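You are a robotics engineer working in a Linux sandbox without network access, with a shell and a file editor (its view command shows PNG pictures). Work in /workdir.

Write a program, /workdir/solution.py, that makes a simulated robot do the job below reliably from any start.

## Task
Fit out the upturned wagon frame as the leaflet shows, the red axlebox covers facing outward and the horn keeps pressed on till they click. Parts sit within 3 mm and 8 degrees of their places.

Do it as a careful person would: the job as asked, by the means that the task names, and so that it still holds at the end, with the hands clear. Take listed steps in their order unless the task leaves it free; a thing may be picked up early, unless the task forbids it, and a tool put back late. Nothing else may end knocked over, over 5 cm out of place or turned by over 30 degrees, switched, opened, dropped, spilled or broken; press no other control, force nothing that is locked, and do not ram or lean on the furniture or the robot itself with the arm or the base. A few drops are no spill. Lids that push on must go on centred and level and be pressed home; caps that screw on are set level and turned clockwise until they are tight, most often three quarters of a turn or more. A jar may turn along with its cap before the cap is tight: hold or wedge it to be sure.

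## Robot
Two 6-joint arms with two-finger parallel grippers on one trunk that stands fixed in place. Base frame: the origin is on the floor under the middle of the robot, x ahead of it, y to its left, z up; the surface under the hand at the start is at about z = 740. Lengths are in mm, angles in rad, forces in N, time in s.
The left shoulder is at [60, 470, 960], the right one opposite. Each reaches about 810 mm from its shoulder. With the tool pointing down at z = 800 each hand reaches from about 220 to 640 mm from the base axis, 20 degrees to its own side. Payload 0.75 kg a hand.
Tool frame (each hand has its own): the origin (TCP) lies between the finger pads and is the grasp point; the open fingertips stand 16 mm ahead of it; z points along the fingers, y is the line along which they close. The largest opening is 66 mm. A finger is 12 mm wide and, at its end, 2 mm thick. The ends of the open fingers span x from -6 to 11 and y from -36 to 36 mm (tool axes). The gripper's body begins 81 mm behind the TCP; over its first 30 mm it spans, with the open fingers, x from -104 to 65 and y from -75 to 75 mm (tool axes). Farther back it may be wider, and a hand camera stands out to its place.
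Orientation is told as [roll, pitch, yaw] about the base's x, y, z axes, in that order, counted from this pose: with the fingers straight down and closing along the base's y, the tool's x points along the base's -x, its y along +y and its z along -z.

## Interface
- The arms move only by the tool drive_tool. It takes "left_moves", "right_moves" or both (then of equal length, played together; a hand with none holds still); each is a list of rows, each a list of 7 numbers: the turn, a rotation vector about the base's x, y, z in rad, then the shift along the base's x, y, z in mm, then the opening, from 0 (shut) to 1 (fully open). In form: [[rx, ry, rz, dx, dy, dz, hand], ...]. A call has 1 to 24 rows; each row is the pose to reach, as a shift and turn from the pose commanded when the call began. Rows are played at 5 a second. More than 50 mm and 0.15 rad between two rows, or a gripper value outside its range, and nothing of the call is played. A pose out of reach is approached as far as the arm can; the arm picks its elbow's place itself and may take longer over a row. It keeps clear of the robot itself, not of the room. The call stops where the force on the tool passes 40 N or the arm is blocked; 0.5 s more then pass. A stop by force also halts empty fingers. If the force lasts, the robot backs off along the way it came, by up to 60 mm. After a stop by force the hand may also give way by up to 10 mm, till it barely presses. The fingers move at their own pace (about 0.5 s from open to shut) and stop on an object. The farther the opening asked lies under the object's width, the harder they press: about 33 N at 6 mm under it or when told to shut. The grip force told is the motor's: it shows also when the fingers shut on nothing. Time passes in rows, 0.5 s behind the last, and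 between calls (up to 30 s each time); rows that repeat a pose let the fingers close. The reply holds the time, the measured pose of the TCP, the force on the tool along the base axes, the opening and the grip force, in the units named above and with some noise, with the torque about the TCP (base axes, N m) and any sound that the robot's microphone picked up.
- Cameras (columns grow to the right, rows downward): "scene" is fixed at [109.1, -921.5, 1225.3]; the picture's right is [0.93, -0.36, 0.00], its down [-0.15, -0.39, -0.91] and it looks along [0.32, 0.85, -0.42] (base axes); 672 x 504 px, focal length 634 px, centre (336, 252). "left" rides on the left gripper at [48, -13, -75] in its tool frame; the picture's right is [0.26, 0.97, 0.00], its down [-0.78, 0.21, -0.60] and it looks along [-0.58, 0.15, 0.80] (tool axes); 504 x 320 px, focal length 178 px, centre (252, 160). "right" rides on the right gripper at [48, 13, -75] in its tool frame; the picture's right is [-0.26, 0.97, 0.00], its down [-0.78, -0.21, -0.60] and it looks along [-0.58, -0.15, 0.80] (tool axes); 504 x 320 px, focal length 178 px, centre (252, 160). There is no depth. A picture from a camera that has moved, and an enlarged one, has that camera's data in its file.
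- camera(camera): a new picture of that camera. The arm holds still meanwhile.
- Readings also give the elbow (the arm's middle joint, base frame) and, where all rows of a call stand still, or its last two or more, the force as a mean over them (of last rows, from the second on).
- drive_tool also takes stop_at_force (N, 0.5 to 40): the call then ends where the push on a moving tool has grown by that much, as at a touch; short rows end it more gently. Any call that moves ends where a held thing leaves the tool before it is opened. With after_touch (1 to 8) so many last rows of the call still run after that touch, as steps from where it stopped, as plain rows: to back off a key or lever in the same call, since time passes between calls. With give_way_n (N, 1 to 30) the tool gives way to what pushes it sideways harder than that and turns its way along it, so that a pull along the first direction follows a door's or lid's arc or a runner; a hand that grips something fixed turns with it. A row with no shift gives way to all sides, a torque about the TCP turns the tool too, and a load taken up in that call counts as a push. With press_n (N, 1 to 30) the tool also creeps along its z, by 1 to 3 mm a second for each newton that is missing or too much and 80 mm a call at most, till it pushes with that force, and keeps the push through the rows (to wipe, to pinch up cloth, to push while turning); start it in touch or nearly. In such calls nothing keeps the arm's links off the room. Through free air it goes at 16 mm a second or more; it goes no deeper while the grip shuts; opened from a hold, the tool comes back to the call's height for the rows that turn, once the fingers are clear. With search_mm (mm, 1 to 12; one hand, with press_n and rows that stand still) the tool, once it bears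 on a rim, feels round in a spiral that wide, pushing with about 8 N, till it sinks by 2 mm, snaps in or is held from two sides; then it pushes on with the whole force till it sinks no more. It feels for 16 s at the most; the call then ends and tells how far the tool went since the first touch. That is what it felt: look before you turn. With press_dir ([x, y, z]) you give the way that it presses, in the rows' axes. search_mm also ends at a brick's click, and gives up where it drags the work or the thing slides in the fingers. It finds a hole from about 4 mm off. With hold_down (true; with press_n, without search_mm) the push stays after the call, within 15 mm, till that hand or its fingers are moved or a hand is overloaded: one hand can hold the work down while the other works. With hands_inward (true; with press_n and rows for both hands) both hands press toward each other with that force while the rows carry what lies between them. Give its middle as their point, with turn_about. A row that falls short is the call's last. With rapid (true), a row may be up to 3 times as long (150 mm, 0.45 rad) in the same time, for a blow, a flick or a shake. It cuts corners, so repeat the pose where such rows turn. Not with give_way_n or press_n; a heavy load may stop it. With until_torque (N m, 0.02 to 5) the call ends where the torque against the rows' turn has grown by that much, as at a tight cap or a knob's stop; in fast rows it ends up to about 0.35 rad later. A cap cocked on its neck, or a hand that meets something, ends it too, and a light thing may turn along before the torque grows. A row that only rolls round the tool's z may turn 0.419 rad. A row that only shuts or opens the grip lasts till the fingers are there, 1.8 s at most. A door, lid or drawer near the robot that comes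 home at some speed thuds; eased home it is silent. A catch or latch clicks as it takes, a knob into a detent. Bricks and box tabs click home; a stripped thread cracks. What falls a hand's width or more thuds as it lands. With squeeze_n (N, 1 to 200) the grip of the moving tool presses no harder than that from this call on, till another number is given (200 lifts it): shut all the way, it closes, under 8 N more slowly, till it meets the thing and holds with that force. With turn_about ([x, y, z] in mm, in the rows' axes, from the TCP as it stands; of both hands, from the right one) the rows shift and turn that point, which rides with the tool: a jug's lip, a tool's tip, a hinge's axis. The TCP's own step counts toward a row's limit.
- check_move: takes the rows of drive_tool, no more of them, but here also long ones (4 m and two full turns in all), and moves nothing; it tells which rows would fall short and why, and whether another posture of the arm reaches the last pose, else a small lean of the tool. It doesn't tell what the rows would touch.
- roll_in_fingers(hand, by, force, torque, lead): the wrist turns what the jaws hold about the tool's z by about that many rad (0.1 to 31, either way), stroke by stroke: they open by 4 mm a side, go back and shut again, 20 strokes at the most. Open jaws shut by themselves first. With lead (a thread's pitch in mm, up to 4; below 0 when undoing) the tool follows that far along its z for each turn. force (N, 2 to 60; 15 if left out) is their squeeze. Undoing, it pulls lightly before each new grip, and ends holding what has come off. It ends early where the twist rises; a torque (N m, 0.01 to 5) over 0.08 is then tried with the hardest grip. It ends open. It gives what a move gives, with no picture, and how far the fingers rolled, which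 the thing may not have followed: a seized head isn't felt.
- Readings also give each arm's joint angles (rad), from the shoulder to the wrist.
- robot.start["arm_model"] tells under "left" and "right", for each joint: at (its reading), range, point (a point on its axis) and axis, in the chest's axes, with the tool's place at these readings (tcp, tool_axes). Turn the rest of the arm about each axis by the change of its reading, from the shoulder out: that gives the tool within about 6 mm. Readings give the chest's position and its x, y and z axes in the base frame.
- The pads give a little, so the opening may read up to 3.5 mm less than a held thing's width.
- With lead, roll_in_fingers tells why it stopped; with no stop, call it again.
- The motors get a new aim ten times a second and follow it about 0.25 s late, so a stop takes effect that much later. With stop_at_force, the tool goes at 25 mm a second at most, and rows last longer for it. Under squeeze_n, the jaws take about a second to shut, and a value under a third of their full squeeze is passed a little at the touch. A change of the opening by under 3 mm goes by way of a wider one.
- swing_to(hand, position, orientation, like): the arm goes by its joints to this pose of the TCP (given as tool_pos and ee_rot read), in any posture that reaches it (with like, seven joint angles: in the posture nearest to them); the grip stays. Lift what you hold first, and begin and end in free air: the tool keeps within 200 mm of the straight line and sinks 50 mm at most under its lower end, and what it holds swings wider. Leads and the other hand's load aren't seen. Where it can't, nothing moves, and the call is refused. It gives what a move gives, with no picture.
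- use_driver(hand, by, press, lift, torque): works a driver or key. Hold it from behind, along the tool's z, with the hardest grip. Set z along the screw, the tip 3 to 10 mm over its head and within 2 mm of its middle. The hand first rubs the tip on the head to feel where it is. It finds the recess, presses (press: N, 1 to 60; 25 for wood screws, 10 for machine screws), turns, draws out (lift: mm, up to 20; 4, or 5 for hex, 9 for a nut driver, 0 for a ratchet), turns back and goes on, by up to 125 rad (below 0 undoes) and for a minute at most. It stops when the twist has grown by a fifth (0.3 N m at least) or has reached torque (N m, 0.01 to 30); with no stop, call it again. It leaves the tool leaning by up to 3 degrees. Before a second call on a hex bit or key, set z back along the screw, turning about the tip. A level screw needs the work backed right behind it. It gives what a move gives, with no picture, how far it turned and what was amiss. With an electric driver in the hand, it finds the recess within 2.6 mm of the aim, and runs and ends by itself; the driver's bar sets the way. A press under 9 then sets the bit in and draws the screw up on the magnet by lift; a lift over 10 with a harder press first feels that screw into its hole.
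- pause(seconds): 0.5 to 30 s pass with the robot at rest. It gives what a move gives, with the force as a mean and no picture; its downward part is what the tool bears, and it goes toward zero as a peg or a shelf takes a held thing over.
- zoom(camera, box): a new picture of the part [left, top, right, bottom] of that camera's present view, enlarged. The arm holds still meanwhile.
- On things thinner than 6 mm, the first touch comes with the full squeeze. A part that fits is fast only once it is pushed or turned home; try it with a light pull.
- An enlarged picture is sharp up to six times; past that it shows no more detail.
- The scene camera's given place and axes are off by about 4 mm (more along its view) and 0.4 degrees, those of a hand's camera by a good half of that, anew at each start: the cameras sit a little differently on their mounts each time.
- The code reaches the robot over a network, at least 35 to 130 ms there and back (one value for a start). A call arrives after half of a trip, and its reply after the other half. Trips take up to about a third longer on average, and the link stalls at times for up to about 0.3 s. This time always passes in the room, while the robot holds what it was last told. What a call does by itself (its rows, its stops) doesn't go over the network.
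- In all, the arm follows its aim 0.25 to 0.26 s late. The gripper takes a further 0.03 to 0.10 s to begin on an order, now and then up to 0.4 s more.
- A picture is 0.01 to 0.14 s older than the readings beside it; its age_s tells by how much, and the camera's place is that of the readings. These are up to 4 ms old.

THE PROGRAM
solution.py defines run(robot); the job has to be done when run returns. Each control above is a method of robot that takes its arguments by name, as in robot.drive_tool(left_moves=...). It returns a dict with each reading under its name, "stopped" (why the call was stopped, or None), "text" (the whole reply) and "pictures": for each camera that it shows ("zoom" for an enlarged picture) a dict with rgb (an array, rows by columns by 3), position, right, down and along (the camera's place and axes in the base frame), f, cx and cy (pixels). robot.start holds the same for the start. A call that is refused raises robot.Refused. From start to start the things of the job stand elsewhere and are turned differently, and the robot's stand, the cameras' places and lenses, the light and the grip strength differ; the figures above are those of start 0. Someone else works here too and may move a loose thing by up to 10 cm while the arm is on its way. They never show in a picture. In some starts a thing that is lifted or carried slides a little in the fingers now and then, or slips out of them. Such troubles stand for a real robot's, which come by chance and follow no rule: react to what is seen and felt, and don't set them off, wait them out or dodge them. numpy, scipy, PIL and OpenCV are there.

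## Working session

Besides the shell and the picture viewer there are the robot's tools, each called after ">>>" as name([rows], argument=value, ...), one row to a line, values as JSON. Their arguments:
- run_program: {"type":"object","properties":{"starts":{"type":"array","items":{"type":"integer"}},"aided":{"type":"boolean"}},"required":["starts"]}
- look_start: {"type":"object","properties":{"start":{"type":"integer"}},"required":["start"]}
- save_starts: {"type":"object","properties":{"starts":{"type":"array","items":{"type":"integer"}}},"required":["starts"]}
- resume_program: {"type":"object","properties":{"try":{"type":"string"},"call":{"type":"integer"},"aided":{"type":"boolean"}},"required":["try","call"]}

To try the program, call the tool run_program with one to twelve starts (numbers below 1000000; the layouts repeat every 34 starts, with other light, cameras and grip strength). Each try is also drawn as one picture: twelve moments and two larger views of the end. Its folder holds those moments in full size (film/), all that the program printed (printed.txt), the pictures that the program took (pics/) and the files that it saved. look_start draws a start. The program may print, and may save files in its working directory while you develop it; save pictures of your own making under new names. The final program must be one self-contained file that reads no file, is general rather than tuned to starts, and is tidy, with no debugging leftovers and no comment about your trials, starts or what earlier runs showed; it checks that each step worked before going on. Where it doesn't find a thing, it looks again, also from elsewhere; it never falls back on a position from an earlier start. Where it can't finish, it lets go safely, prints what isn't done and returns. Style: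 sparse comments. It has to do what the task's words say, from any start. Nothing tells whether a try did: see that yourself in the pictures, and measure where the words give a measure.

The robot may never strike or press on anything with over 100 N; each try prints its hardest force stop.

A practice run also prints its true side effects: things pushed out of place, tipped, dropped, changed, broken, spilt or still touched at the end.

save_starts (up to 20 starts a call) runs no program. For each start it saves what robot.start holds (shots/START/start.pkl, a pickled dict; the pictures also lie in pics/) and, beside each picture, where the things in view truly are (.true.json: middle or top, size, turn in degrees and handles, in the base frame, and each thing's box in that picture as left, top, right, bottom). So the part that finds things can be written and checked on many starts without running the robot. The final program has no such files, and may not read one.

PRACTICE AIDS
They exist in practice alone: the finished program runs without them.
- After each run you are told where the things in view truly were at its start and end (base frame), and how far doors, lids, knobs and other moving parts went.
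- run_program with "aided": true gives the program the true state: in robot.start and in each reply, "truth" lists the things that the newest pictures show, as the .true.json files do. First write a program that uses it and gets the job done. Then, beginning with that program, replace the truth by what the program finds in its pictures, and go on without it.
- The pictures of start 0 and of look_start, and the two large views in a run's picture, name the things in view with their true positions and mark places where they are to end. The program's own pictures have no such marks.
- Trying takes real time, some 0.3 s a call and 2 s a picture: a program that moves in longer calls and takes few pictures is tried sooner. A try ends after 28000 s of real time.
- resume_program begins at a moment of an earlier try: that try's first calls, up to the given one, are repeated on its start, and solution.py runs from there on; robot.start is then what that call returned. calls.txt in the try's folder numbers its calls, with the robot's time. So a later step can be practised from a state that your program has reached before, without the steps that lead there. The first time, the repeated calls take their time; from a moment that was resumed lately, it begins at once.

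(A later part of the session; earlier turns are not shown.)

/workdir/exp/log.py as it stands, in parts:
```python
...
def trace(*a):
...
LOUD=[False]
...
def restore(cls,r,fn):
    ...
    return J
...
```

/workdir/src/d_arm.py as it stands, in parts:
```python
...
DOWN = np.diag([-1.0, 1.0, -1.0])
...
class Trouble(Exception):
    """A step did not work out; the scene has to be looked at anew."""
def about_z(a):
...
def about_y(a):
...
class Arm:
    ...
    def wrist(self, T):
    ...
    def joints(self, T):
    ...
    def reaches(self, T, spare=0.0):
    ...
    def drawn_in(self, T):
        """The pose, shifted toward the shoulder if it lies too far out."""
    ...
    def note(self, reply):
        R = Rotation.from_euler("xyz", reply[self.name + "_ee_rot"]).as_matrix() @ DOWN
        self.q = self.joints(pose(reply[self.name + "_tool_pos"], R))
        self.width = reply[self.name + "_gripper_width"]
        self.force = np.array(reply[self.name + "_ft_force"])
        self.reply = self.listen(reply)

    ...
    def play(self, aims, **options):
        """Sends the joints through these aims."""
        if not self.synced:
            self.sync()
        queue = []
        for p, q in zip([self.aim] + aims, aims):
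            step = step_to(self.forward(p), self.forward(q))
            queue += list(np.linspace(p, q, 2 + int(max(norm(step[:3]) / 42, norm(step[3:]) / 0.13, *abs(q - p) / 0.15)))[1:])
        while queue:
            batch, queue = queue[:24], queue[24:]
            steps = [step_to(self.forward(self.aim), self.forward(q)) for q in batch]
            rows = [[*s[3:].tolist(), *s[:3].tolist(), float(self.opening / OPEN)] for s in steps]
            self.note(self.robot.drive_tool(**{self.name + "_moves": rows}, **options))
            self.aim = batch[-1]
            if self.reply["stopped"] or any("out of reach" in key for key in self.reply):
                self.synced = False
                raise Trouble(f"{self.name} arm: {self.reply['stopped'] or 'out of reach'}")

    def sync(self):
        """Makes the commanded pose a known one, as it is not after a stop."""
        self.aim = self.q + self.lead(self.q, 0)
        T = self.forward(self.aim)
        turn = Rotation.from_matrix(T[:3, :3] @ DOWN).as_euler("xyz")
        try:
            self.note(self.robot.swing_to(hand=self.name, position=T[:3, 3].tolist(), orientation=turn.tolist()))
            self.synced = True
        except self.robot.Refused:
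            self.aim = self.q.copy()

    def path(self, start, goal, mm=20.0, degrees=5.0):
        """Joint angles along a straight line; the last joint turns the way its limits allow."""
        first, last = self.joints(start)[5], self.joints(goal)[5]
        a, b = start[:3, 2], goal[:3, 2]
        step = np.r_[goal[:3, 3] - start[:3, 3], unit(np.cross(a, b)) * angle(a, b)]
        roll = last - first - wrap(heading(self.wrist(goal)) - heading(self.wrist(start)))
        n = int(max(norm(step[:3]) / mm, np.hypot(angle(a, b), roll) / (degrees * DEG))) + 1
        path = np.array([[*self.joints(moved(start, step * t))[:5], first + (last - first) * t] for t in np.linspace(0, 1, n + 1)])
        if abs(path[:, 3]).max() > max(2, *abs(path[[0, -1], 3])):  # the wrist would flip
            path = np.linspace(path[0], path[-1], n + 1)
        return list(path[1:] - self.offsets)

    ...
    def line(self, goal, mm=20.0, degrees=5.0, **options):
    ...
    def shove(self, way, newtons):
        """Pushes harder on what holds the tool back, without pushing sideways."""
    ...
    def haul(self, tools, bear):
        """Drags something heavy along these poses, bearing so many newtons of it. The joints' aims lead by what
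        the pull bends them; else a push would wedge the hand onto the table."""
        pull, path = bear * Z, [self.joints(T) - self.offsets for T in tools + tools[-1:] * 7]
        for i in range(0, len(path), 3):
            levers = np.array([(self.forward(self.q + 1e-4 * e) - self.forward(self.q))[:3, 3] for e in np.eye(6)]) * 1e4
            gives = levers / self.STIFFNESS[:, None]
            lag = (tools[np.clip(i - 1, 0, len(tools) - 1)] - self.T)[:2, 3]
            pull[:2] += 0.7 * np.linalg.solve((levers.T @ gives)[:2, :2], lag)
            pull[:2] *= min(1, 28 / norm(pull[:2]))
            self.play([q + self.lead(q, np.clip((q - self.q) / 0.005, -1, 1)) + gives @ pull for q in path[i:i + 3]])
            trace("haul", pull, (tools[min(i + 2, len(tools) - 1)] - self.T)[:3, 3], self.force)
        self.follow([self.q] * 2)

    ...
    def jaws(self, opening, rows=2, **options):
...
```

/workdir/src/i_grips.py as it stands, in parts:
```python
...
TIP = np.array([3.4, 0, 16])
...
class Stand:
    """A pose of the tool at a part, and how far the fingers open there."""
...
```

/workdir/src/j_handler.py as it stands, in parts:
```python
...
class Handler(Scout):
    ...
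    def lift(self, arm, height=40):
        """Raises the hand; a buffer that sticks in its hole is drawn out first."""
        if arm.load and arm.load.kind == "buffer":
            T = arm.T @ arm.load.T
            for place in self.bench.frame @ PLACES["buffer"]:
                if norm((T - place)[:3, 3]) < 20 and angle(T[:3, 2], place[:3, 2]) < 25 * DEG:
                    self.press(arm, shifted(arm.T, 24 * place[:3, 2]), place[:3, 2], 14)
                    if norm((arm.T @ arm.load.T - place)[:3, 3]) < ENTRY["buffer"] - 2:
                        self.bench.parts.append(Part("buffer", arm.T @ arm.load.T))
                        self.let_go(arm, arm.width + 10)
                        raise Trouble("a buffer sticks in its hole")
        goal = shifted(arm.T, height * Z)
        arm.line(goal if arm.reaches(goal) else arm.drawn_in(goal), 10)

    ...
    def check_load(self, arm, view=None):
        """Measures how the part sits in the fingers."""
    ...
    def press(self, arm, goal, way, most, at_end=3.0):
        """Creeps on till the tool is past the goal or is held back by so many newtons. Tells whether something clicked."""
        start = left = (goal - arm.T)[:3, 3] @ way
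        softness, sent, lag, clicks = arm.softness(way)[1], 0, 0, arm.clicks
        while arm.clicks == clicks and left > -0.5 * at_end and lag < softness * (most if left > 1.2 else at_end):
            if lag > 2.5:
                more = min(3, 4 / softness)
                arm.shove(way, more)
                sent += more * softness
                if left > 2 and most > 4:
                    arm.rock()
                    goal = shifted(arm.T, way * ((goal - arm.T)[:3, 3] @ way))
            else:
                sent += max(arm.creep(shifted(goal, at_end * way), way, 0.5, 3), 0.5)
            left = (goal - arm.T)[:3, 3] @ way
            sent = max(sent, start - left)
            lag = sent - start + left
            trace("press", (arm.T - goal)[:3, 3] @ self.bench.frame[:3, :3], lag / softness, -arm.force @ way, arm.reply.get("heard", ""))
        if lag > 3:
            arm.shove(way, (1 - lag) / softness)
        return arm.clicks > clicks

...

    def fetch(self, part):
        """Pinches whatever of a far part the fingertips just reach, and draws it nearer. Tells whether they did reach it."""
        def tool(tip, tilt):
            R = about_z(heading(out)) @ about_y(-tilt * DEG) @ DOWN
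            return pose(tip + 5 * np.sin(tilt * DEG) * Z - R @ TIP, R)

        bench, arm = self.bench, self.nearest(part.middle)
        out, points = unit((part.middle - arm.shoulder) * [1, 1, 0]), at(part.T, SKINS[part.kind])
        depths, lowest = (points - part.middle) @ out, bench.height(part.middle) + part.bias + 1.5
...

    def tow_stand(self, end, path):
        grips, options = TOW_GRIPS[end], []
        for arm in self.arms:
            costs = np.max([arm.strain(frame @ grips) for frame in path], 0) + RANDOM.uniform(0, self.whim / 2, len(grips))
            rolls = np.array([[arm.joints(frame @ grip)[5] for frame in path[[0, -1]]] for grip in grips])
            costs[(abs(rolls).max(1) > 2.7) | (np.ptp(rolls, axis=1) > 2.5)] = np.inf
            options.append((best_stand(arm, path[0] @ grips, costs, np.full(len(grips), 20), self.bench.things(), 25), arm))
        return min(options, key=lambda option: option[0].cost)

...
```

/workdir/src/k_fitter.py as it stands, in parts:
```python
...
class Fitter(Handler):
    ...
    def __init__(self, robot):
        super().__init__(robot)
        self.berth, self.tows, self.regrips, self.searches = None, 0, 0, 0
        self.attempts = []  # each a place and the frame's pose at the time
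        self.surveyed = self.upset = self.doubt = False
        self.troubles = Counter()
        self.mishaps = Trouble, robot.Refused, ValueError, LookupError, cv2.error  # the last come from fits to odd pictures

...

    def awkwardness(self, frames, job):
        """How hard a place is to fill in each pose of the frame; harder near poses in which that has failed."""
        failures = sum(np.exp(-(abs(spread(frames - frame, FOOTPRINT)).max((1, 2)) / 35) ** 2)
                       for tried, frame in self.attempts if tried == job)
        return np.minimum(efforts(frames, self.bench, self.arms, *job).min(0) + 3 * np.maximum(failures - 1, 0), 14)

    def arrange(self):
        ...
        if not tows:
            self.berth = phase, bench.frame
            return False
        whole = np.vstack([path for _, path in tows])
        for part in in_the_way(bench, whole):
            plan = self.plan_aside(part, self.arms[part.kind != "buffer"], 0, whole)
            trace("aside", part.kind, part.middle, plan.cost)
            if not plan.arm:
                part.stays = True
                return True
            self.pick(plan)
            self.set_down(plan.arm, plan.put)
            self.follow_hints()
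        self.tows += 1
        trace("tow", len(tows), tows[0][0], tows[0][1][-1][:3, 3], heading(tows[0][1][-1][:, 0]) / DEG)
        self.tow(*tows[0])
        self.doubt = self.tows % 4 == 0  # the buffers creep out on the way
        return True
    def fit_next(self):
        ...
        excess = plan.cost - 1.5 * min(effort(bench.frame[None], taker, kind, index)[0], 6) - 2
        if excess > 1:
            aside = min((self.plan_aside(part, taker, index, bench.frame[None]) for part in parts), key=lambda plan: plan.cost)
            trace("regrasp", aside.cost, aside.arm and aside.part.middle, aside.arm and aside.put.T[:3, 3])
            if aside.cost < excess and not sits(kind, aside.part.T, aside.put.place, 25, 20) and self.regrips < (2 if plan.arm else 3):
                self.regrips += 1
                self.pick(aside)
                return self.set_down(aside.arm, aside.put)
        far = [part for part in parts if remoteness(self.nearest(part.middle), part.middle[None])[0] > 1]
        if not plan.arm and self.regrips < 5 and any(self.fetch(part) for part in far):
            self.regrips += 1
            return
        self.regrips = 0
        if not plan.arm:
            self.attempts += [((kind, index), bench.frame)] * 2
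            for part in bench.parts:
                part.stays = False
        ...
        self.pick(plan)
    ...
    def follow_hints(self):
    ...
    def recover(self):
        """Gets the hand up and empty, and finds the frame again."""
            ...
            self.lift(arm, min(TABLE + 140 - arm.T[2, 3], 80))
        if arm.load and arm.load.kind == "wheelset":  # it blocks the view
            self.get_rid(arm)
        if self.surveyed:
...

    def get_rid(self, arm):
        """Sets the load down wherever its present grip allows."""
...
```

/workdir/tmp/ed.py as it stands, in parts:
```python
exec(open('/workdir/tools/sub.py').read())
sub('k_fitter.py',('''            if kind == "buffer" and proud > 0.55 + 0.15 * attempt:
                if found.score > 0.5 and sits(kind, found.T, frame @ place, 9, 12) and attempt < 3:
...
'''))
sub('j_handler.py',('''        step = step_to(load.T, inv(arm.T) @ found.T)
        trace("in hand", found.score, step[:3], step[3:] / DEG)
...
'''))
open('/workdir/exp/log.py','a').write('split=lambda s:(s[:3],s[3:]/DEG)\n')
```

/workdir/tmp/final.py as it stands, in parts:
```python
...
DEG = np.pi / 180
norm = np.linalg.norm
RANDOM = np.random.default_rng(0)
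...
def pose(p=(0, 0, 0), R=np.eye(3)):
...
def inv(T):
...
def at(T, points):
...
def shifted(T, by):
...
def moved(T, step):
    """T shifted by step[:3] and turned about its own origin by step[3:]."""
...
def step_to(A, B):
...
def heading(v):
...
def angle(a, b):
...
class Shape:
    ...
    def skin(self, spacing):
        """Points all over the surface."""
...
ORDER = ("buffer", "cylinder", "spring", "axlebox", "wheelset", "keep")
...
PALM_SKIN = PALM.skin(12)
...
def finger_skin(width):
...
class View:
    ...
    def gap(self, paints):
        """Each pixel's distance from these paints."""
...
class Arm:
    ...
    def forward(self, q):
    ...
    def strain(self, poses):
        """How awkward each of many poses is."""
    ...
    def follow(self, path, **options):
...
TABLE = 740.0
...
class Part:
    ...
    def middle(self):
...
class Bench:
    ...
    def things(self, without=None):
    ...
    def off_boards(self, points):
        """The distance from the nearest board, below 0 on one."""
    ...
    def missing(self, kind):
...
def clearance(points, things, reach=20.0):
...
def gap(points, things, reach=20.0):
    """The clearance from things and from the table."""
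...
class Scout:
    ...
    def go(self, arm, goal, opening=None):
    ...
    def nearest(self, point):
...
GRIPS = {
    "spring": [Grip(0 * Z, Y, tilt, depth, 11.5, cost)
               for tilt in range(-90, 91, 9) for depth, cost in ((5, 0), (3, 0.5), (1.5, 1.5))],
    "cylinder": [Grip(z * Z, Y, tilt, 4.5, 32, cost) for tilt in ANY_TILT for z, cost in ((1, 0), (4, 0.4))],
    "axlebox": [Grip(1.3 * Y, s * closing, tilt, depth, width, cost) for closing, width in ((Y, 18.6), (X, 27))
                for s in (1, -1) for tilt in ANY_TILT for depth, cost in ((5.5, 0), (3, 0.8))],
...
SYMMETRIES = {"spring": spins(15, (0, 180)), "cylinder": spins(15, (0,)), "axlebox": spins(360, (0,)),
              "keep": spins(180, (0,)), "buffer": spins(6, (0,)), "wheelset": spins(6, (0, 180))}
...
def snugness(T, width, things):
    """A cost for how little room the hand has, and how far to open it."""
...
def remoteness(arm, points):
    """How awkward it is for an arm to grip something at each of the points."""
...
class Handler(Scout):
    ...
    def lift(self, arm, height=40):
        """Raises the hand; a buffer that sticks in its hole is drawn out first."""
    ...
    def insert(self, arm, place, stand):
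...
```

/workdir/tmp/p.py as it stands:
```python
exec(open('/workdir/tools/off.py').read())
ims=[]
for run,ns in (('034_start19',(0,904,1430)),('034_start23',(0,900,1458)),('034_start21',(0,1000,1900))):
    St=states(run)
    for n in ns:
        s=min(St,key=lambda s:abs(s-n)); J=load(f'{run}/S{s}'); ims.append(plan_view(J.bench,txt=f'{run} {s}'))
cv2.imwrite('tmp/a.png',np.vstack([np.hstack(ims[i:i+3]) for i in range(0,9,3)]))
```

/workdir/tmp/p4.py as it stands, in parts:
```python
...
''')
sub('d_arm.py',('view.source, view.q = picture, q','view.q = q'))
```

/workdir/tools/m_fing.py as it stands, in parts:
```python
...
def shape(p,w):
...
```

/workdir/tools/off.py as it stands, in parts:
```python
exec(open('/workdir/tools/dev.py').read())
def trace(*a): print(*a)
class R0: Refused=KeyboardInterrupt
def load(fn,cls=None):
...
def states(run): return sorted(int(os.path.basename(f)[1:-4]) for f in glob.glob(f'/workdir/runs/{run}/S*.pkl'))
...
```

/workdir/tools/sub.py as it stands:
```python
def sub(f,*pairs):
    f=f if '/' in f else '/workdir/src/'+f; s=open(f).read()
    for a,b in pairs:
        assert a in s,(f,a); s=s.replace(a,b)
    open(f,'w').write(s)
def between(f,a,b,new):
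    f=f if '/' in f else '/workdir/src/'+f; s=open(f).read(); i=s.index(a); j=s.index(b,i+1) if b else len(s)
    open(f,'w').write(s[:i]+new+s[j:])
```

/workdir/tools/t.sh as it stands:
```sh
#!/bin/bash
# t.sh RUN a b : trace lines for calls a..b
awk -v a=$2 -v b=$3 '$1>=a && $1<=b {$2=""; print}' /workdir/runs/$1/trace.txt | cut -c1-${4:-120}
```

```bash
cd /workdir && export OMP_NUM_THREADS=1; tools/t.sh 046_start43 1230 1262 | grep -v "saved\|frame" | cut -c1-170; python tools/call.py 046_start43 1264 1279 | grep drive | cut -c1-200; tools/t.sh 046_start43 1327 1480 | grep "verify\|plan\|TROU\|tow" | cut -c1-120; python tools/pm2.py 3 046_start43:1263,1278,1281,1262,1277,1280
```

```text
1234  verify axlebox 1 0.88 [0.2 0.0 -0.4] [-0.7 -2.0 0.7]
1234  plan wheelset 0 6.96 left [579.3 339.6 781.7] [8.5 54.4]
1237  before pick wheelset 0.86 [0.5 -1.0 0.7] 1.78
1242  glided [-0.1 0.2 -0.2] [0.9 0.3 3.9] 511.74
1245  at pick [-0.5 -1.2 0.9] [-0.1 0.6 -0.0]
1246  width 11.00 12 32.80
1248  in hand 0.83 [0.5 -0.0 -0.8] [-0.3 -0.6 -0.1]
1251  in hand 0.81 [-0.0 0.0 0.0] [-0.1 -0.0 0.1]
1256  glided [0.9 0.1 3.8] [-5.1 -0.3 -0.8] 572.43
1261  glided [-0.2 -0.0 0.1] [-1.3 -0.4 5.9] 572.43
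1264 drive_tool left 1 [ 0.   -0.    0.   -0.1   0.13 -3.    0.  ] [428.3, -150.0, 816.6] [0.932, 1.093, 0.0, 0.873, 0.99, 0.456, 0.175] [-5.0, 5.5, 2.2] 11.0 
1265 drive_tool left 2 [-0.  -0.   0.   0.   0.  -1.8  0. ] [428.6, -150.1, 815.4] [0.932, 1.094, 0.0, 0.873, 0.995, 0.454, 0.169] [-4.4, 5.0, 2.7] 11.0 
1266 drive_tool left 16 [0. 0. 0. 0. 0. 0. 0.] [429.7, -152.2, 814.6] [0.932, 1.107, 0.0, 0.853, 0.993, 0.457, 0.168] [2.4, -3.1, 0.0] 11.0 
1267 drive_tool left 2 [-0.   0.   0.   0.   0.  -1.8  0. ] [429.8, -152.1, 814.2] [0.932, 1.107, 0.0, 0.853, 0.993, 0.456, 0.168] [-0.1, -0.4, 0.6] 11.0 
1268 drive_tool left 16 [0. 0. 0. 0. 0. 0. 0.] [429.5, -151.9, 814.1] [0.932, 1.105, 0.0, 0.864, 1.014, 0.449, 0.148] [-2.4, 3.0, 1.7] 11.2 
1269 drive_tool left 2 [ 0.  -0.  -0.   0.   0.  -1.8  0. ] [429.0, -151.4, 810.9] [0.932, 1.108, 0.0, 0.864, 1.014, 0.45, 0.147] [-1.9, 2.4, 1.8] 11.2 
1270 drive_tool left 16 [0. 0. 0. 0. 0. 0. 0.] [428.3, -150.9, 807.3] [0.934, 1.114, 0.0, 0.864, 1.007, 0.449, 0.157] [-5.8, 7.3, 2.9] 11.2 
1271 drive_tool left 1 [-0.  0.  0.  0. -0. -3.  0.] [428.1, -151.1, 807.3] [0.934, 1.114, 0.0, 0.864, 1.012, 0.449, 0.148] [-5.9, 7.4, 3.8] 11.2 
1272 drive_tool left 2 [-0.   0.  -0.   0.  -0.  -1.8  0. ] [428.4, -151.1, 806.9] [0.934, 1.115, 0.0, 0.862, 1.021, 0.449, 0.143] [-5.6, 8.4, 4.3] 11.2 
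1273 drive_tool left 16 [0. 0. 0. 0. 0. 0. 0.] [429.1, -150.5, 807.3] [0.934, 1.11, 0.0, 0.871, 1.021, 0.442, 0.134] [-2.8, 3.3, 1.1] 11.2 
1274 drive_tool left 2 [ 0.   0.  -0.  -0.   0.  -1.8  0. ] [428.2, -149.4, 803.5] [0.934, 1.115, 0.0, 0.873, 1.018, 0.443, 0.14] [-9.8, 13.4, 4.2] 11.2 
1275 drive_tool left 16 [0. 0. 0. 0. 0. 0. 0.] [429.3, -154.0, 808.5] [0.935, 1.122, 0.0, 0.848, 1.026, 0.445, 0.127] [-1.2, 2.0, 3.0] 11.0 
1276 drive_tool left 2 [ 0.   0.  -0.  -0.   0.   7.6  0. ] [429.6, -152.0, 805.5] [0.934, 1.122, 0.0, 0.852, 1.011, 0.447, 0.176] [5.7, -6.9, -4.7] 11.2 
1279 drive_tool left 5 [-0.03  0.    0.01  3.04 -3.52 38.29  0.  ] [428.6, -150.8, 819.0] [0.932, 1.094, 0.0, 0.855, 0.949, 0.473, 0.239] [4.5, -5.6, -10.5] 11.2 
1336  verify buffer 0 0.76 [-0.3 -0.2 0.4] [1.4 -0.1 0.2]
1339  verify buffer 1 0.77 [0.1 -0.4 0.4] [-0.7 0.0 0.3]
1342  verify axlebox 0 0.85 [0.1 -0.3 -0.5] [0.2 1.2 -0.1]
1345  verify axlebox 1 0.89 [0.3 0.3 -0.8] [-0.0 -0.3 0.1]
1348  verify cylinder 0 0.85 [-0.3 0.1 0.1] [0.4 -0.1 -0.0]
1351  verify axlebox 2 0.85 [-0.4 0.5 -0.4] [-0.2 0.5 0.1]
1354  verify axlebox 3 0.88 [0.4 0.4 0.1] [-3.0 -0.7 0.3]
1357  verify buffer 2 0.77 [2.3 0.0 0.7] [0.3 -0.0 0.1]
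1377  verify buffer 2 0.81 [-0.0 -0.3 0.5] [0.4 -0.0 -0.1]
1382  verify buffer 3 0.78 [1.9 -0.2 1.3] [0.6 -0.0 0.1]
1402  verify buffer 3 0.77 [-0.9 -0.3 1.4] [3.1 -0.1 0.3]
1402  plan wheelset 1 1.75 left [580.1 239.8 781.6] [17.4 23.9]
1444  verify wheelset 1 0.85 [-0.0 1.2 -0.1] [0.0 0.3 -0.2]
1444  tow 1 -1 [406.9 -39.4 740.0] -85.73
1468  plan wheelset 0 3.02 left [580.6 338.8 781.7] [16.5 33.6]
```

View /workdir/tmp/a.png

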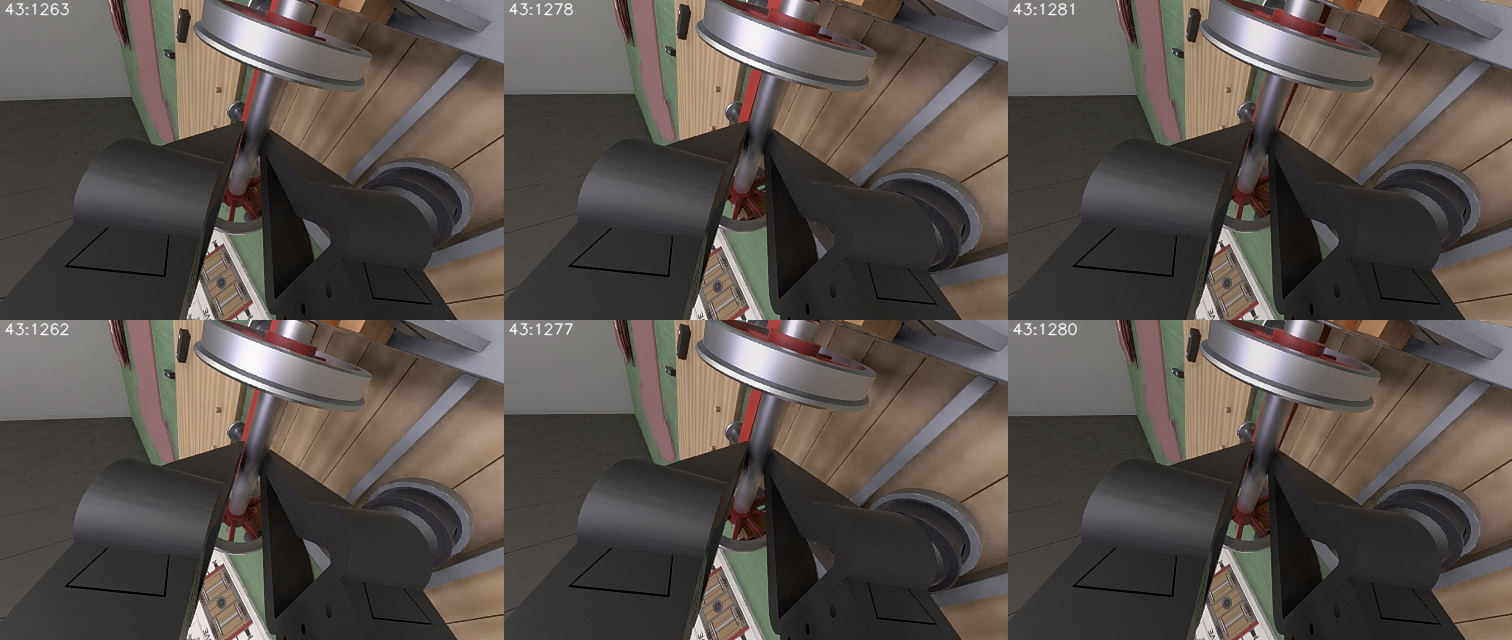

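```bash
cd /workdir && export OMP_NUM_THREADS=1; tools/t.sh 046_start34 1410 1426 | grep -v "saved\|frame" | cut -c1-130 | tail -7;  tools/t.sh 046_start43 280 298 | grep -v "saved\|frame" | cut -c1-130| tail -7; tools/t.sh 046_start53 1862 1878 | grep -v "saved\|frame" | cut -c1-130| tail -6; python tools/call.py 046_start53 1877 1878 | cut -c1-200; python tools/pm2.py 3 046_start35:185,187 046_start53:1663,1665 046_start38:775,777; tools/t.sh 046_start53 1640 1665 | grep -v "saved\|frame" | cut -c1-130
```

```text
1414  in hand 0.83 [-0.1 -0.0 0.2] [0.7 1.1 0.4]
1420  glided [1.1 0.4 1.0] [-0.2 -0.3 0.2] 305.88
1421  press [0.1 -0.1 3.4] 0.00 4.10
1422  press [0.0 -0.2 1.0] 0.95 3.60
1423  press [-0.2 0.2 -0.9] 2.74 7.90
1424  press [-0.2 -0.2 -3.0] 4.35 15.80
1425  TROUBLE right arm: stopped in row 1 (right hand): the force on the tool passed its limit at 40 N (the readings are
284  verify buffer 3 0.85 [0.2 -0.0 0.4] [-0.6 -0.1 -0.1]
284  aside spring [515.7 -252.4 749.2] 0.83
289  before pick spring 0.92 [1.0 1.1 2.0] 2.06
294  glided [-0.8 0.7 -0.1] [1.5 0.1 1.1] 491.74
297  at pick [-0.9 -1.0 0.4] [-0.1 0.3 -0.2]
298  TROUBLE right arm: stopped in row 1 (right hand): the force on the tool passed its limit at 40 N (the readings are 
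1862  tow 1 -1 [520.7 -20.5 740.0] 3.61
1870  glided [0.2 0.6 0.4] [-0.3 -0.6 1.7] 535.88
1875  haul [0.2 -1.1 5.8] [10.8 -11.6 -1.0] [10.9 24.0 -14.5]
1876  haul [1.1 -4.2 5.8] [19.9 -15.1 -0.7] [4.4 20.0 -12.4]
1877  haul [3.7 -7.4 5.8] [25.4 -17.0 -1.0] [-1.2 21.2 -9.6]
1878  TROUBLE right arm: stopped in row 3 (right hand): the arm was blocked; the commanded pose is now the measured one
1877 drive_tool right 3 [ -0.02  -0.02   0.05  23.85 -28.73  -2.8    0.  ] [370.9, 9.8, 772.8] [0.925, 0.85, 0.0, 1.248, 0.279, 0.826, 2.248] [-1.2, 21.2, -9.6] 12.4 
1878 drive_tool right 3 [ -0.03  -0.01  -0.02  15.05 -15.79 -11.32   0.  ] [371.2, 9.4, 772.9] [0.923, 0.85, 0.0, 1.248, 0.284, 0.826, 2.257] [3.5, 6.0, 2.2] 12.4 
1645  verify keep 1 0.79 [0.0 -0.2 0.2] [0.1 0.6 -0.0]
1645  plan keep 2 inf None None None
1645  regrasp inf None None
1645  fetch keep [699.4 -199.0 751.5] 5.00 32 [0.4 1.2 0.7 -0.0 0.7 0.0]
1650  press [1.4 -6.2 8.6] 1.40 17.29
1651  press [0.9 -3.2 8.4] 2.56 20.44
1652  press [3.6 -1.9 4.7] 2.24 18.19
1653  press [3.1 0.8 2.3] 1.10 19.58
1654  press [3.0 2.5 1.0] 2.63 19.48
1655  press [3.1 2.7 0.8] 6.08 16.35
1656  at fetch [3.6 -2.3 0.7] [-0.1 0.6 -0.7] [9.0 4.0 6.6]
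1665  inspect keep 0.84 [648.9 -218.2 753.7] 22.32
1665  tow 4 -1 [419.1 137.9 740.0] -72.12
```

View /workdir/tmp/a.png

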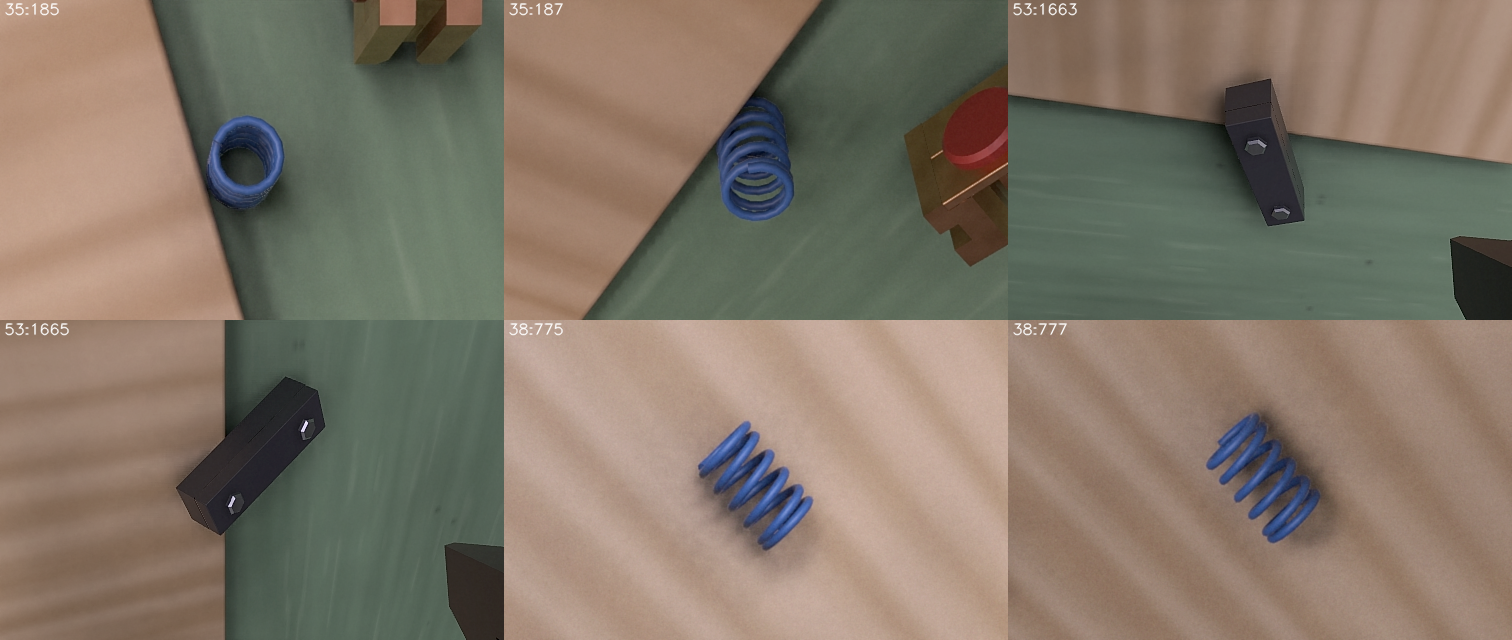

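```bash
cd /workdir && export OMP_NUM_THREADS=1; python tools/call.py 046_start38 1114 1121 | grep drive| cut -c1-200; python tools/call.py 046_start34 1423 1425 | cut -c1-200;  python tools/call.py 046_start43 296 299 | cut -c1-200; python - <<'E'
import pickle,glob
for r in sorted(glob.glob('/workdir/runs/0[34][2346]_start*')):
    try: L=pickle.load(open(r+'/log.pkl','rb'))
    except Exception: continue
    q=[(l['rep'][a+'_joint angles'][5],l['n']) for l in L for a in('left','right') if a+'_joint angles' in l['rep']]
    if min(q)[0]<0.33: print(r[-11:],min(q),sum(x[0]<0 for x in q))
L=pickle.load(open('/workdir/runs/046_start38/log.pkl','rb')); print(L[0]['rep']['arm_model']['right']['range'])
E
```

```text
1114 drive_tool right 3 [0. 0. 0. 0. 0. 0. 0.] [486.8, -327.5, 759.0] [0.576, 0.613, 0.0, 2.014, -1.431, 0.606, -0.717] [-3.2, -1.5, 4.5] 26.5 
1115 drive_tool right 5 [ 0.01 -0.01  0.01  0.28  0.73 48.68  0.  ] [487.4, -326.5, 798.4] [0.576, 0.503, 0.0, 2.028, -1.306, 0.625, -0.873] [8.2, 3.5, -7.8] 26.5 
1117 drive_tool right 24 [  0.93   0.02  -0.57   0.95 -17.89  -1.29   0.  ] [487.6, -343.1, 800.5] [0.288, 0.384, 0.0, 2.168, -0.801, -0.002, -0.63] [6.3, 1.6, -4.7] 26.5 
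1118 drive_tool right 24 [  0.78   0.38  -0.55  16.88 -17.16  -6.42   0.  ] [502.8, -360.0, 798.0] [0.019, 0.487, 0.0, 2.072, -1.663, -0.532, 0.983] [-8.8, 1.0, 2.9] 26.5 
1119 drive_tool right 1 [ 0.01 -0.03  0.07  0.44 -0.49 -0.36  0.  ] [503.3, -360.5, 797.6] [-0.002, 0.504, 0.0, 2.051, -1.693, -0.59, 0.934] [-7.6, 0.7, 3.1] 26.5 
1121 drive_tool right 5 [-0.   -0.   -0.01 -4.79  2.26 -5.47  0.  ] [498.0, -357.8, 792.4] [0.007, 0.51, 0.0, 2.073, -1.646, -0.579, 0.88] [-8.2, 0.2, 3.1] 26.5 
1423 drive_tool right 1 [-0.    0.   -0.   -0.1  -0.04 -3.    0.  ] [335.8, -364.5, 769.7] [0.33, 0.316, 0.0, 2.292, 0.093, 0.574, -1.56] [2.0, 0.7, 7.9] 43.8 
1424 drive_tool right 1 [-0.    0.   -0.    0.04  0.02 -3.    0.  ] [336.3, -364.5, 767.7] [0.33, 0.321, 0.0, 2.292, 0.094, 0.567, -1.562] [-0.5, -0.2, 15.8] 44.1 
1425 drive_tool right 2 [0.   0.   0.   0.   0.   0.   0.88] [333.9, -364.7, 767.3] [0.333, 0.319, 0.0, 2.295, 0.091, 0.571, -1.553] [-4.4, -0.9, 2.9] 49.0 
296 drive_tool right 2 [ 0.    0.   -0.    0.03  0.01 -4.88  0.39] [521.1, -253.7, 763.5] [0.424, 0.757, 0.0, 1.433, 0.051, 0.871, 1.874] [-4.5, -2.2, 3.2] 26.0 
297 drive_tool right 1 [ 0.   -0.    0.    0.    0.   -1.3   0.39] [521.6, -253.9, 762.4] [0.424, 0.759, 0.0, 1.433, 0.051, 0.867, 1.874] [-1.0, 0.3, 3.3] 26.0 
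298 drive_tool right 3 [0. 0. 0. 0. 0. 0. 0.] [522.2, -252.5, 766.1] [0.424, 0.756, 0.0, 1.429, 0.056, 0.876, 1.873] [-6.3, -2.5, 1.2] 10.6 
299 pause        
032_start10 (0.209, 260) 0
033_start10 (0.148, 1080) 0
033_start11 (0.206, 1275) 0
033_start12 (0.208, 429) 0
/033_start5 (0.286, 456) 0
034_start19 (0.03, 1238) 0
034_start21 (0.15, 191) 0
034_start23 (0.26, 1158) 0
042_start25 (0.316, 1697) 0
042_start26 (0.325, 244) 0
042_start29 (0.049, 1048) 0
042_start30 (0.059, 328) 0
042_start33 (0.237, 916) 0
043_start36 (0.204, 1517) 0
043_start39 (0.042, 560) 0
046_start38 (-1.295, 1189) 73
046_start43 (0.3, 1174) 0
046_start45 (0.297, 1357) 0
046_start53 (0.047, 1549) 0
046_start57 (0.262, 1078) 0
[[-3.05433, 3.05433], [-1.81514, 1.22173], [0.0, 0.0], [0.03491, 3.10669], [-3.05433, 3.05433], [-1.8326, 2.19911], [-3.05433, 3.05433]]
```

```bash
cd /workdir && export OMP_NUM_THREADS=1; cp -r src tmp/src_046; python - <<'E'
exec(open('/workdir/tools/sub.py').read())
sub('d_arm.py',
('''        self.force = np.array(reply[self.name + "_ft_force"])
''','''        self.flipped = reply[self.name + "_joint angles"][5] < 0
'''),
('''(tools[min(i + 2, len(tools) - 1)] - self.T)[:3, 3], self.force)''','''(tools[min(i + 2, len(tools) - 1)] - self.T)[:3, 3], force(self))'''),
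('''        queue = []
        for p, q in zip([self.aim]''','''        queue, flipped = [], self.flipped
        for p, q in zip([self.aim]'''),
('''                raise Trouble(f"{self.name} arm: {self.reply['stopped'] or 'out of reach'}")
''','''                raise Trouble(f"{self.name} arm: {self.reply['stopped'] or 'out of reach'}")
            if self.flipped and not flipped:
                raise Trouble(f"the {self.name} wrist has flipped over")
'''),
('''    def sync(self):
        """Makes the commanded pose a known one, as it is not after a stop."""
''','''    def sync(self, **posture):
        """Makes the commanded pose a known one, as it is not after a stop."""
'''),
('''position=T[:3, 3].tolist(), orientation=turn.tolist()))''','''position=T[:3, 3].tolist(), orientation=turn.tolist(), **posture))'''),
('''        if abs(path[:, 3]).max() > max(2, *abs(path[[0, -1], 3])):  # the wrist would flip
            path = np.linspace(path[0], path[-1], n + 1)
''','''        ends = path[[0, -1]]
        if abs(path[:, 3]).max() > max(2, *abs(ends[:, 3])) or path[:, 4].min() < min(0.33, *ends[:, 4] - 0.01):
            path = np.linspace(*ends, n + 1)  # else the wrist might flip
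'''),
('''        path = np.array([[*self.joints(moved(start, step * t))[:5], first + (last - first) * t] for t in np.linspace(0, 1, n + 1)])
''','''        path = np.array([self.joints(moved(start, step * t)) for t in np.linspace(0, 1, n + 1)])
        path[:, 5] = np.linspace(first, last, n + 1)
'''))
open('/workdir/src/i_grips.py','a').write('''

def pinch(arm, part, things):
    """Any stand at which the fingertips get hold of something of the part, as near its middle as can be."""
    points, outward, options = at(part.T, part.shape.skin(3)), about_z(heading(part.middle - arm.shoulder)), []
    for tilt, turn, reach in RANDOM.uniform((0, -100, 1), (52, 100, 14), (6000, 3)):
        off = RANDOM.normal(0, reach, 3) * [1, 0, 1]
        T = pose(part.middle, outward @ about_y(-tilt * DEG) @ about_z(turn * DEG) @ DOWN) @ pose(off + 4 * Z - TIP)
        x, y, z = (at(inv(T), points) - TIP).T
        held = y[(abs(x) < 5) & (z < -2)]
        if len(held) > 2 and 8 < np.ptp(held) < 48:
            T = T @ pose((held.min() + held.max()) / 2 * Y)
            beyond = max(norm(arm.wrist(T)) - arm.stretch + 10, 0)
            options.append((norm(off) / 2 + np.ptp(held) / 5 + beyond / 10 + (tilt / 40) ** 2 + 6 * T[2, 1] ** 2, T, np.ptp(held)))
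    best = Stand()
    for cost, T, width in sorted(options, key=lambda option: option[0]):
        if cost < best.cost and arm.reaches(T, -10) and gap(at(T, PALM_SKIN), things, 8) > 4:
            for slack, more in ((16, 0), (9, 1.5)):
                room = gap(at(T, finger_skin(width + slack)), things, 2.5)
                if room > 1 and cost + more + 2.5 - room < best.cost:
                    best = Stand(cost + more + 2.5 - room, T, width + slack)
    return best
''')
between('j_handler.py','    def fetch(','    def tow_stand(','''    def fetch(self, arm, part):
        """Picks up, by any pinch, a part that lies too far off or too hemmed in. Tells whether there was a way to try."""
        def short(mm):
            along = stand.T[:3, 2]
            return moved(stand.T, np.r_[part.bias * Z - mm * along, np.cross(Z, along) * mm / 160])

        bench, stand = self.bench, pinch(arm, part, self.bench.things())
        if stand.T is None:
            return False
        trace("fetch", part.kind, part.middle, stand.cost, at(inv(stand.T), part.middle) - TIP, angle(stand.T[:3, 2], -Z) / DEG, arm.joints(stand.T) - arm.offsets)
        self.go(arm, arm.drawn_in(short(60)), stand.opening)
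        arm.line(short(16), 6, 1.5)
        self.press(arm, short(1), stand.T[:3, 2], 3, 2)
        trace("at fetch", step_to(short(0), arm.T)[:3] @ stand.T[:3, :3], step_to(short(0), arm.T)[3:] / DEG, force(arm))
        bench.parts.remove(part)
        bench.hints.append((part.kind, part.T))
        arm.jaws(0, 3)
        if arm.width < 4:
            raise Trouble(f"the fingers missed the {part.kind}")
        arm.load = Part(part.kind, shifted(inv(stand.T) @ part.T, (short(0) - arm.T)[:3, 3] @ arm.T[:3, :3] * [1, 0, 1]))
        bench.hints.pop()
        arm.line(arm.drawn_in(short(60)), 4, 1.5)
        self.check_load(arm)
        return True

''')
sub('j_handler.py',
('-arm.force @ way','-force(arm) @ way'),
('        if lag > 3:\n            arm.shove(way, (1 - lag)','        if lag > 2:\n            arm.shove(way, (1 - lag)'),
('''arm.line(goal if arm.reaches(goal) else arm.drawn_in(goal), 10)''','''arm.line(goal if arm.reaches(goal) else arm.drawn_in(goal), 10 if arm.reaches(goal, 22) else 4)'''))
sub('k_fitter.py',
('''        far = [part for part in parts if remoteness(self.nearest(part.middle), part.middle[None])[0] > 1]
        if not plan.arm and self.regrips < 5 and any(self.fetch(part) for part in far):
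            self.regrips += 1
            return
''','''            if not plan.arm and (not aside.arm or self.whim > 4) and self.regrips < 5 and any(map(self.rescue, parts)):
                self.regrips += 1
                return
'''),
('''                part.stays = True
''','''                part.stays = not (self.whim and self.rescue(part))
'''),
('''        self.berth, self.tows, self.regrips, self.searches = None, 0, 0, 0
''','''        self.berth = None
        self.tows = self.regrips = self.rescues = self.searches = 0
'''),
('''    def awkwardness(self''','''    def rescue(self, part):
        """Brings a part that no usual grip can take to a free spot. Tells whether it did."""
        arm = self.nearest(part.middle)
        self.rescues += 1
        if part.kind == "wheelset" or self.rescues > 30 or not self.fetch(arm, part):
            return False
        self.get_rid(arm)
        return True

    def awkwardness(self'''))
open('/workdir/exp/log.py','a').write("force=lambda A:np.array(A.reply[A.name+'_ft_force'])\n")
E
sed -i "s/^def trace(\*a): print(\*a)/def trace(*a): print(*a)\nforce=lambda A:0*Z/" tools/off.py
python - <<'E'
exec(open('/workdir/tools/off.py').read())
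for run in ['046_start35','046_start53','034_start19','046_start43']:
    n=states(run)[0]; J=load(f'{run}/S{n}'); print(run,n)
    for p in J.bench.parts:
        A=J.nearest(p.middle)
        if p.kind!='wheelset' and (norm((p.middle-A.shoulder)[:2])>570 or abs(J.bench.off_boards(p.middle))<15):
            t=time.time(); s=pinch(A,p,J.bench.things())
            print(' ',p.kind,p.middle.round(),'%.1f'%s.cost,'' if s.T is None else ((at(inv(s.T),p.middle)-TIP).round(1),round(angle(s.T[:3,2],-Z)/DEG),round(s.opening),round(norm(A.wrist(s.T))-A.stretch),A.joints(s.T)[3:].round(1)),'%.1fs'%(time.time()-t))
E
```

```text
046_start35 191
  axlebox [ 590. -228.  760.] 4.5 (array([ 0.2, -1.2, -4.3]), 7, 37, -27, array([0. , 1.1, 1.1])) 0.3s
  keep [ 602. -286.  756.] 3.0 (array([ 0.3, -0. , -2.9]), 5, 28, -27, array([0. , 1.1, 0.1])) 0.3s
  keep [ 327. -293.  746.] 7.7 (array([-3.3,  0.2,  4.4]), 12, 24, -310, array([ 0. ,  0.3, -0.8])) 0.8s
  axlebox [ 676. -352.  750.] 5.9 (array([-0.6, -0.5, -2.8]), 13, 38, -4, array([-0. ,  1.1, -1. ])) 0.4s
  spring [ 640. -375.  749.] 4.1 (array([ 1.4, -0.2, -4.3]), 7, 28, -18, array([0. , 1.1, 0.2])) 0.8s
046_start53 189
  cylinder [616. -85. 756.] 8.6 (array([ 0.3,  0.2, -2.9]), 30, 53, -13, array([0. , 0.7, 0.2])) 0.4s
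  keep [ 699. -199.  751.] 6.2 (array([ 0.7, -2.7, -1.2]), 35, 34, -10, array([-0. ,  0.6,  0.4])) 0.3s
  keep [ 628. -253.  756.] 4.7 (array([ 0. ,  0.6, -0.7]), 9, 30, -9, array([-0. ,  1.1, -1. ])) 0.4s
  axlebox [ 732. -272.  750.] 6.8 (array([-0.4, -1.1, -3.5]), 38, 44, -12, array([-0. ,  0.5, -0. ])) 0.3s
  axlebox [ 651. -320.  760.] 5.0 (array([ 0. , -0.6, -3.9]), 8, 38, -7, array([-0. ,  1.1, -1.6])) 0.4s
034_start19 190
  spring [434.  80. 749.] 3.2 (array([-0.4,  0. , -3.2]), 26, 27, -9, array([0. , 0.8, 0. ])) 0.3s
  cylinder [617. -85. 756.] 8.6 (array([ 0. , -0.4, -3.4]), 34, 51, -24, array([0. , 0.5, 0.5])) 0.4s
  keep [ 701. -199.  752.] 5.9 (array([ 0.9, -1.4, -2.3]), 39, 34, -19, array([0. , 0.5, 0.5])) 0.4s
  keep [ 629. -253.  756.] 5.0 (array([-0.5, -0.9, -0.3]), 9, 30, -12, array([0. , 1.1, 1.6])) 0.4s
  axlebox [ 732. -272.  750.] 7.4 (array([ 1. , -1.6, -3.2]), 42, 44, -22, array([-0. ,  0.4,  0.1])) 0.4s
  axlebox [ 652. -319.  760.] 5.1 (array([ 0.5, -0.5, -3.3]), 10, 38, -11, array([-0. ,  1.1, -1. ])) 0.4s
046_start43 188
  axlebox [ 667. -227.  750.] 6.8 (array([-1. ,  2.2, -1.9]), 25, 38, -20, array([ 0. ,  0.7, -0.6])) 0.4s
  axlebox [ 607. -237.  750.] 4.4 (array([-0.2, -1. , -3.6]), 7, 36, -17, array([-0. ,  1.1, -0.8])) 0.3s
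  spring [ 516. -252.  749.] 2.3 (array([-0.1,  0.1, -4. ]), 4, 27, -94, array([-0. ,  0.9, -1.1])) 0.3s
  keep [ 630. -289.  756.] 4.0 (array([-0.8, -0.3, -1.5]), 7, 29, -13, array([0. , 1.1, 0.8])) 0.4s
  keep [ 364. -297.  752.] 3.8 (array([-0.8,  0.2, -2.8]), 13, 29, -284, array([0. , 0.3, 1.4])) 0.4s
  axlebox [ 736. -314.  750.] 7.6 (array([ 0.4,  0.1, -3.8]), 33, 47, -5, array([-0. ,  0.6, -0. ])) 0.4s
  keep [ 642. -352.  756.] 3.6 (array([ 1.3, -0.1, -2.7]), 6, 28, -9, array([0. , 1.2, 0.5])) 0.3s
  spring [ 378. -358.  759.] 2.4 (array([-0.2, -0. , -4.2]), 1, 27, -248, array([0. , 0.6, 0.3])) 0.3s
  axlebox [ 363. -492.  750.] 4.1 (array([-0.2,  1.3, -4.7]), 4, 35, -292, array([ 0. ,  0.4, -0.1])) 0.3s
```

```bash
cd /workdir && export OMP_NUM_THREADS=1; python - <<'E'
exec(open('/workdir/tools/off.py').read())
for run,n,kind in [('046_start35',904,'spring'),('046_start53',1827,'keep')]:
    J=load(f'{run}/S{n}'); B=J.bench; A=J.arms[1]
    print([(p.kind,p.middle.round()) for p in B.parts if p.kind==kind],B.frame[:3,3])
    p=[p for p in B.parts if p.kind==kind][0]; th=B.things(p); print('edge',B.off_boards(p.middle))
    res=[]
    for gi,g in enumerate(GRIPS[kind]):
        P=p.T@SYMMETRIES[kind]@g.T; c=A.strain(P)
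        for T,ci in zip(P,c):
            if np.isfinite(ci): res.append((ci,gi,A.reaches(T,3),A.reaches(shifted(T,40*Z)),snugness(T,g.width,th)[0],gap(at(T,finger_skin(g.width+14)),th,4),gap(at(T,PALM_SKIN),th,8),clearance(at(T,finger_skin(g.width-1))+5*Z,th,4)))
    res=np.array(res,float); print(len(res),(res[:,2]*res[:,3]).sum(),np.isfinite(res[:,4]).sum()); print(res[np.argsort(res[:,0]+np.minimum(res[:,4],20))][:4].round(1))
    s=pinch(A,p,B.things()); print(s.cost,(at(inv(s.T),p.middle)-TIP).round(1),round(angle(s.T[:3,2],-Z)/DEG),round(s.opening))
E
```

```text
[('spring', array([ 640., -375.,  749.]))] [375.5 -46.2 740. ]
edge 6.719853844749025
402 351.0 0
[[ 0.2 38.   0.   0.   inf -2.1  8.   1. ]
 [ 0.2 37.   0.   0.   inf -2.9  8.   1.1]
 [ 0.2 36.   0.   0.   inf -3.1  8.  -0.1]
 [ 0.2 38.   1.   1.   inf  0.   8.   2.3]]
3.9403065568917803 [ 1.4 -0.2 -3.9] 5 28
[('keep', array([ 649., -218.,  754.]))] [485.84 -20.23 740.  ]
edge -31.593867847605452
28 8.0 1
[[  5.1  98.    0.    0.    5.   -0.1   8.    4. ]
 [  0.8 106.    1.    0.    inf  -1.4   8.    4. ]
 [  0.8 107.    1.    0.    inf  -2.7   8.    3.6]
 [  0.8 105.    1.    0.    inf  -2.5   8.    3.7]]
5.57410995096817 [ 1.4  0.5 -1. ] 19 29
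```

```bash
cd /workdir; python - <<'E'
exec(open('/workdir/tools/sub.py').read())
sub('k_fitter.py',
('''        if arm.load and arm.load.kind == "wheelset":  # it blocks the view
''','''        if arm.flipped:
            self.lift(arm, max(TABLE + 200 - arm.T[2, 3], 5))
            arm.sync(like=np.insert(arm.q, 2, 0).tolist())
        if arm.load and arm.load.kind == "wheelset":  # it blocks the view
'''))
E
cat > exp/resc.py <<'E'
def main(r):
    J=restore(Fitter,r,STATE); B=J.bench
    for w in WHERE:
        p=min(B.parts,key=lambda p:norm(p.middle[:2]-w))
        try: print(p.kind,w,J.rescue(p))
        except Trouble as e: print(p.kind,w,'TROUBLE',e); J.recover()
        J.follow_hints()
    print([k for k in ORDER if B.missing(k)])
    if FLIP:
        A=J.arms[1]; LOUD[0]=True
        q=np.array([0.3,0.3,2.0,0.1,0.5,0.2]); J.go(A,A.forward(q+A.offsets)); print(A.T[:3,3])
        try: A.follow([q*[1,1,1,1,t,1] for t in np.linspace(1,-1.2,20)])
        except Trouble as e: print('TROUBLE',e)
        print(A.reply['right_joint angles']); J.recover(); print(A.reply['right_joint angles'],A.flipped)
E
echo "STATE='046_start53/S189'; FLIP=False; WHERE=[(699,-199),(732,-272),(616,-85),(628,-253),(651,-320)]" > exp/p.py; python build.py exp/log.py exp/resc.py exp/p.py
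```

```text
(no output)
```

>>> resume_program(try="046_start53", call=189)

```text
start 53: the program ran to its end; ended at 434 s after 152 calls; force stops 0; side effects: none; picture: runs/047_start53/film.png
truly, at the start (base frame, mm): wagon frame middle [583.0, 146.0, 774.0], turned -92.0 degrees; axle spring middle [350.0, -169.0, 749.0], turned 162.0 degrees; axlebox middle [733.0, -261.0, 750.0], turned 92.0 degrees; buffer middle [408.0, 519.0, 762.0], turned -7.0 degrees; axle spring middle [368.0, -93.0, 749.0], turned -174.0 degrees; axlebox middle [652.0, -311.0, 760.0], turned -91.0 degrees; buffer middle [397.0, 425.0, 762.0], turned -7.0 degrees; axle spring middle [428.0, 87.0, 749.0], turned -56.0 degrees; axlebox middle [621.0, -378.0, 750.0], turned -179.0 degrees; buffer middle [468.0, 527.0, 762.0], turned 173.0 degrees; axle spring middle [366.0, 6.0, 749.0], turned 157.0 degrees; axlebox middle [499.0, -264.0, 760.0], turned -5.0 degrees; buffer middle [456.0, 432.0, 762.0], turned 173.0 degrees; wheelset middle [592.0, 505.0, 781.0], turned -97.0 degrees; wheelset middle [580.0, 406.0, 781.0], turned -97.0 degrees; brake cylinder middle [613.0, -71.0, 757.0], turned 7.0 degrees
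truly, at the end (base frame, mm): wagon frame middle [583.0, 146.0, 774.0], turned -92.0 degrees; axle spring middle [350.0, -169.0, 749.0], turned 162.0 degrees; axlebox middle [585.0, -474.0, 750.0], turned 16.0 degrees; buffer middle [408.0, 519.0, 762.0], turned -7.0 degrees; axle spring middle [368.0, -93.0, 749.0], turned -174.0 degrees; axlebox middle [661.0, -310.0, 760.0], turned -100.0 degrees; buffer middle [397.0, 425.0, 762.0], turned -7.0 degrees; axle spring middle [428.0, 87.0, 749.0], turned -56.0 degrees; axlebox middle [621.0, -378.0, 750.0], turned -179.0 degrees; buffer middle [468.0, 527.0, 762.0], turned 173.0 degrees; axle spring middle [366.0, 6.0, 749.0], turned 157.0 degrees; axlebox middle [499.0, -264.0, 760.0], turned -5.0 degrees; buffer middle [456.0, 432.0, 762.0], turned 173.0 degrees; wheelset middle [592.0, 505.0, 781.0], turned -97.0 degrees; wheelset middle [580.0, 406.0, 781.0], turned -97.0 degrees; brake cylinder middle [454.0, -470.0, 757.0], turned -4.0 degrees
keep (699, -199) True
axlebox (732, -272) True
cylinder (616, -85) True
keep (628, -253) True
axlebox (651, -320) TROUBLE the fingers missed the axlebox
[]
cpu 11 rss 182
```

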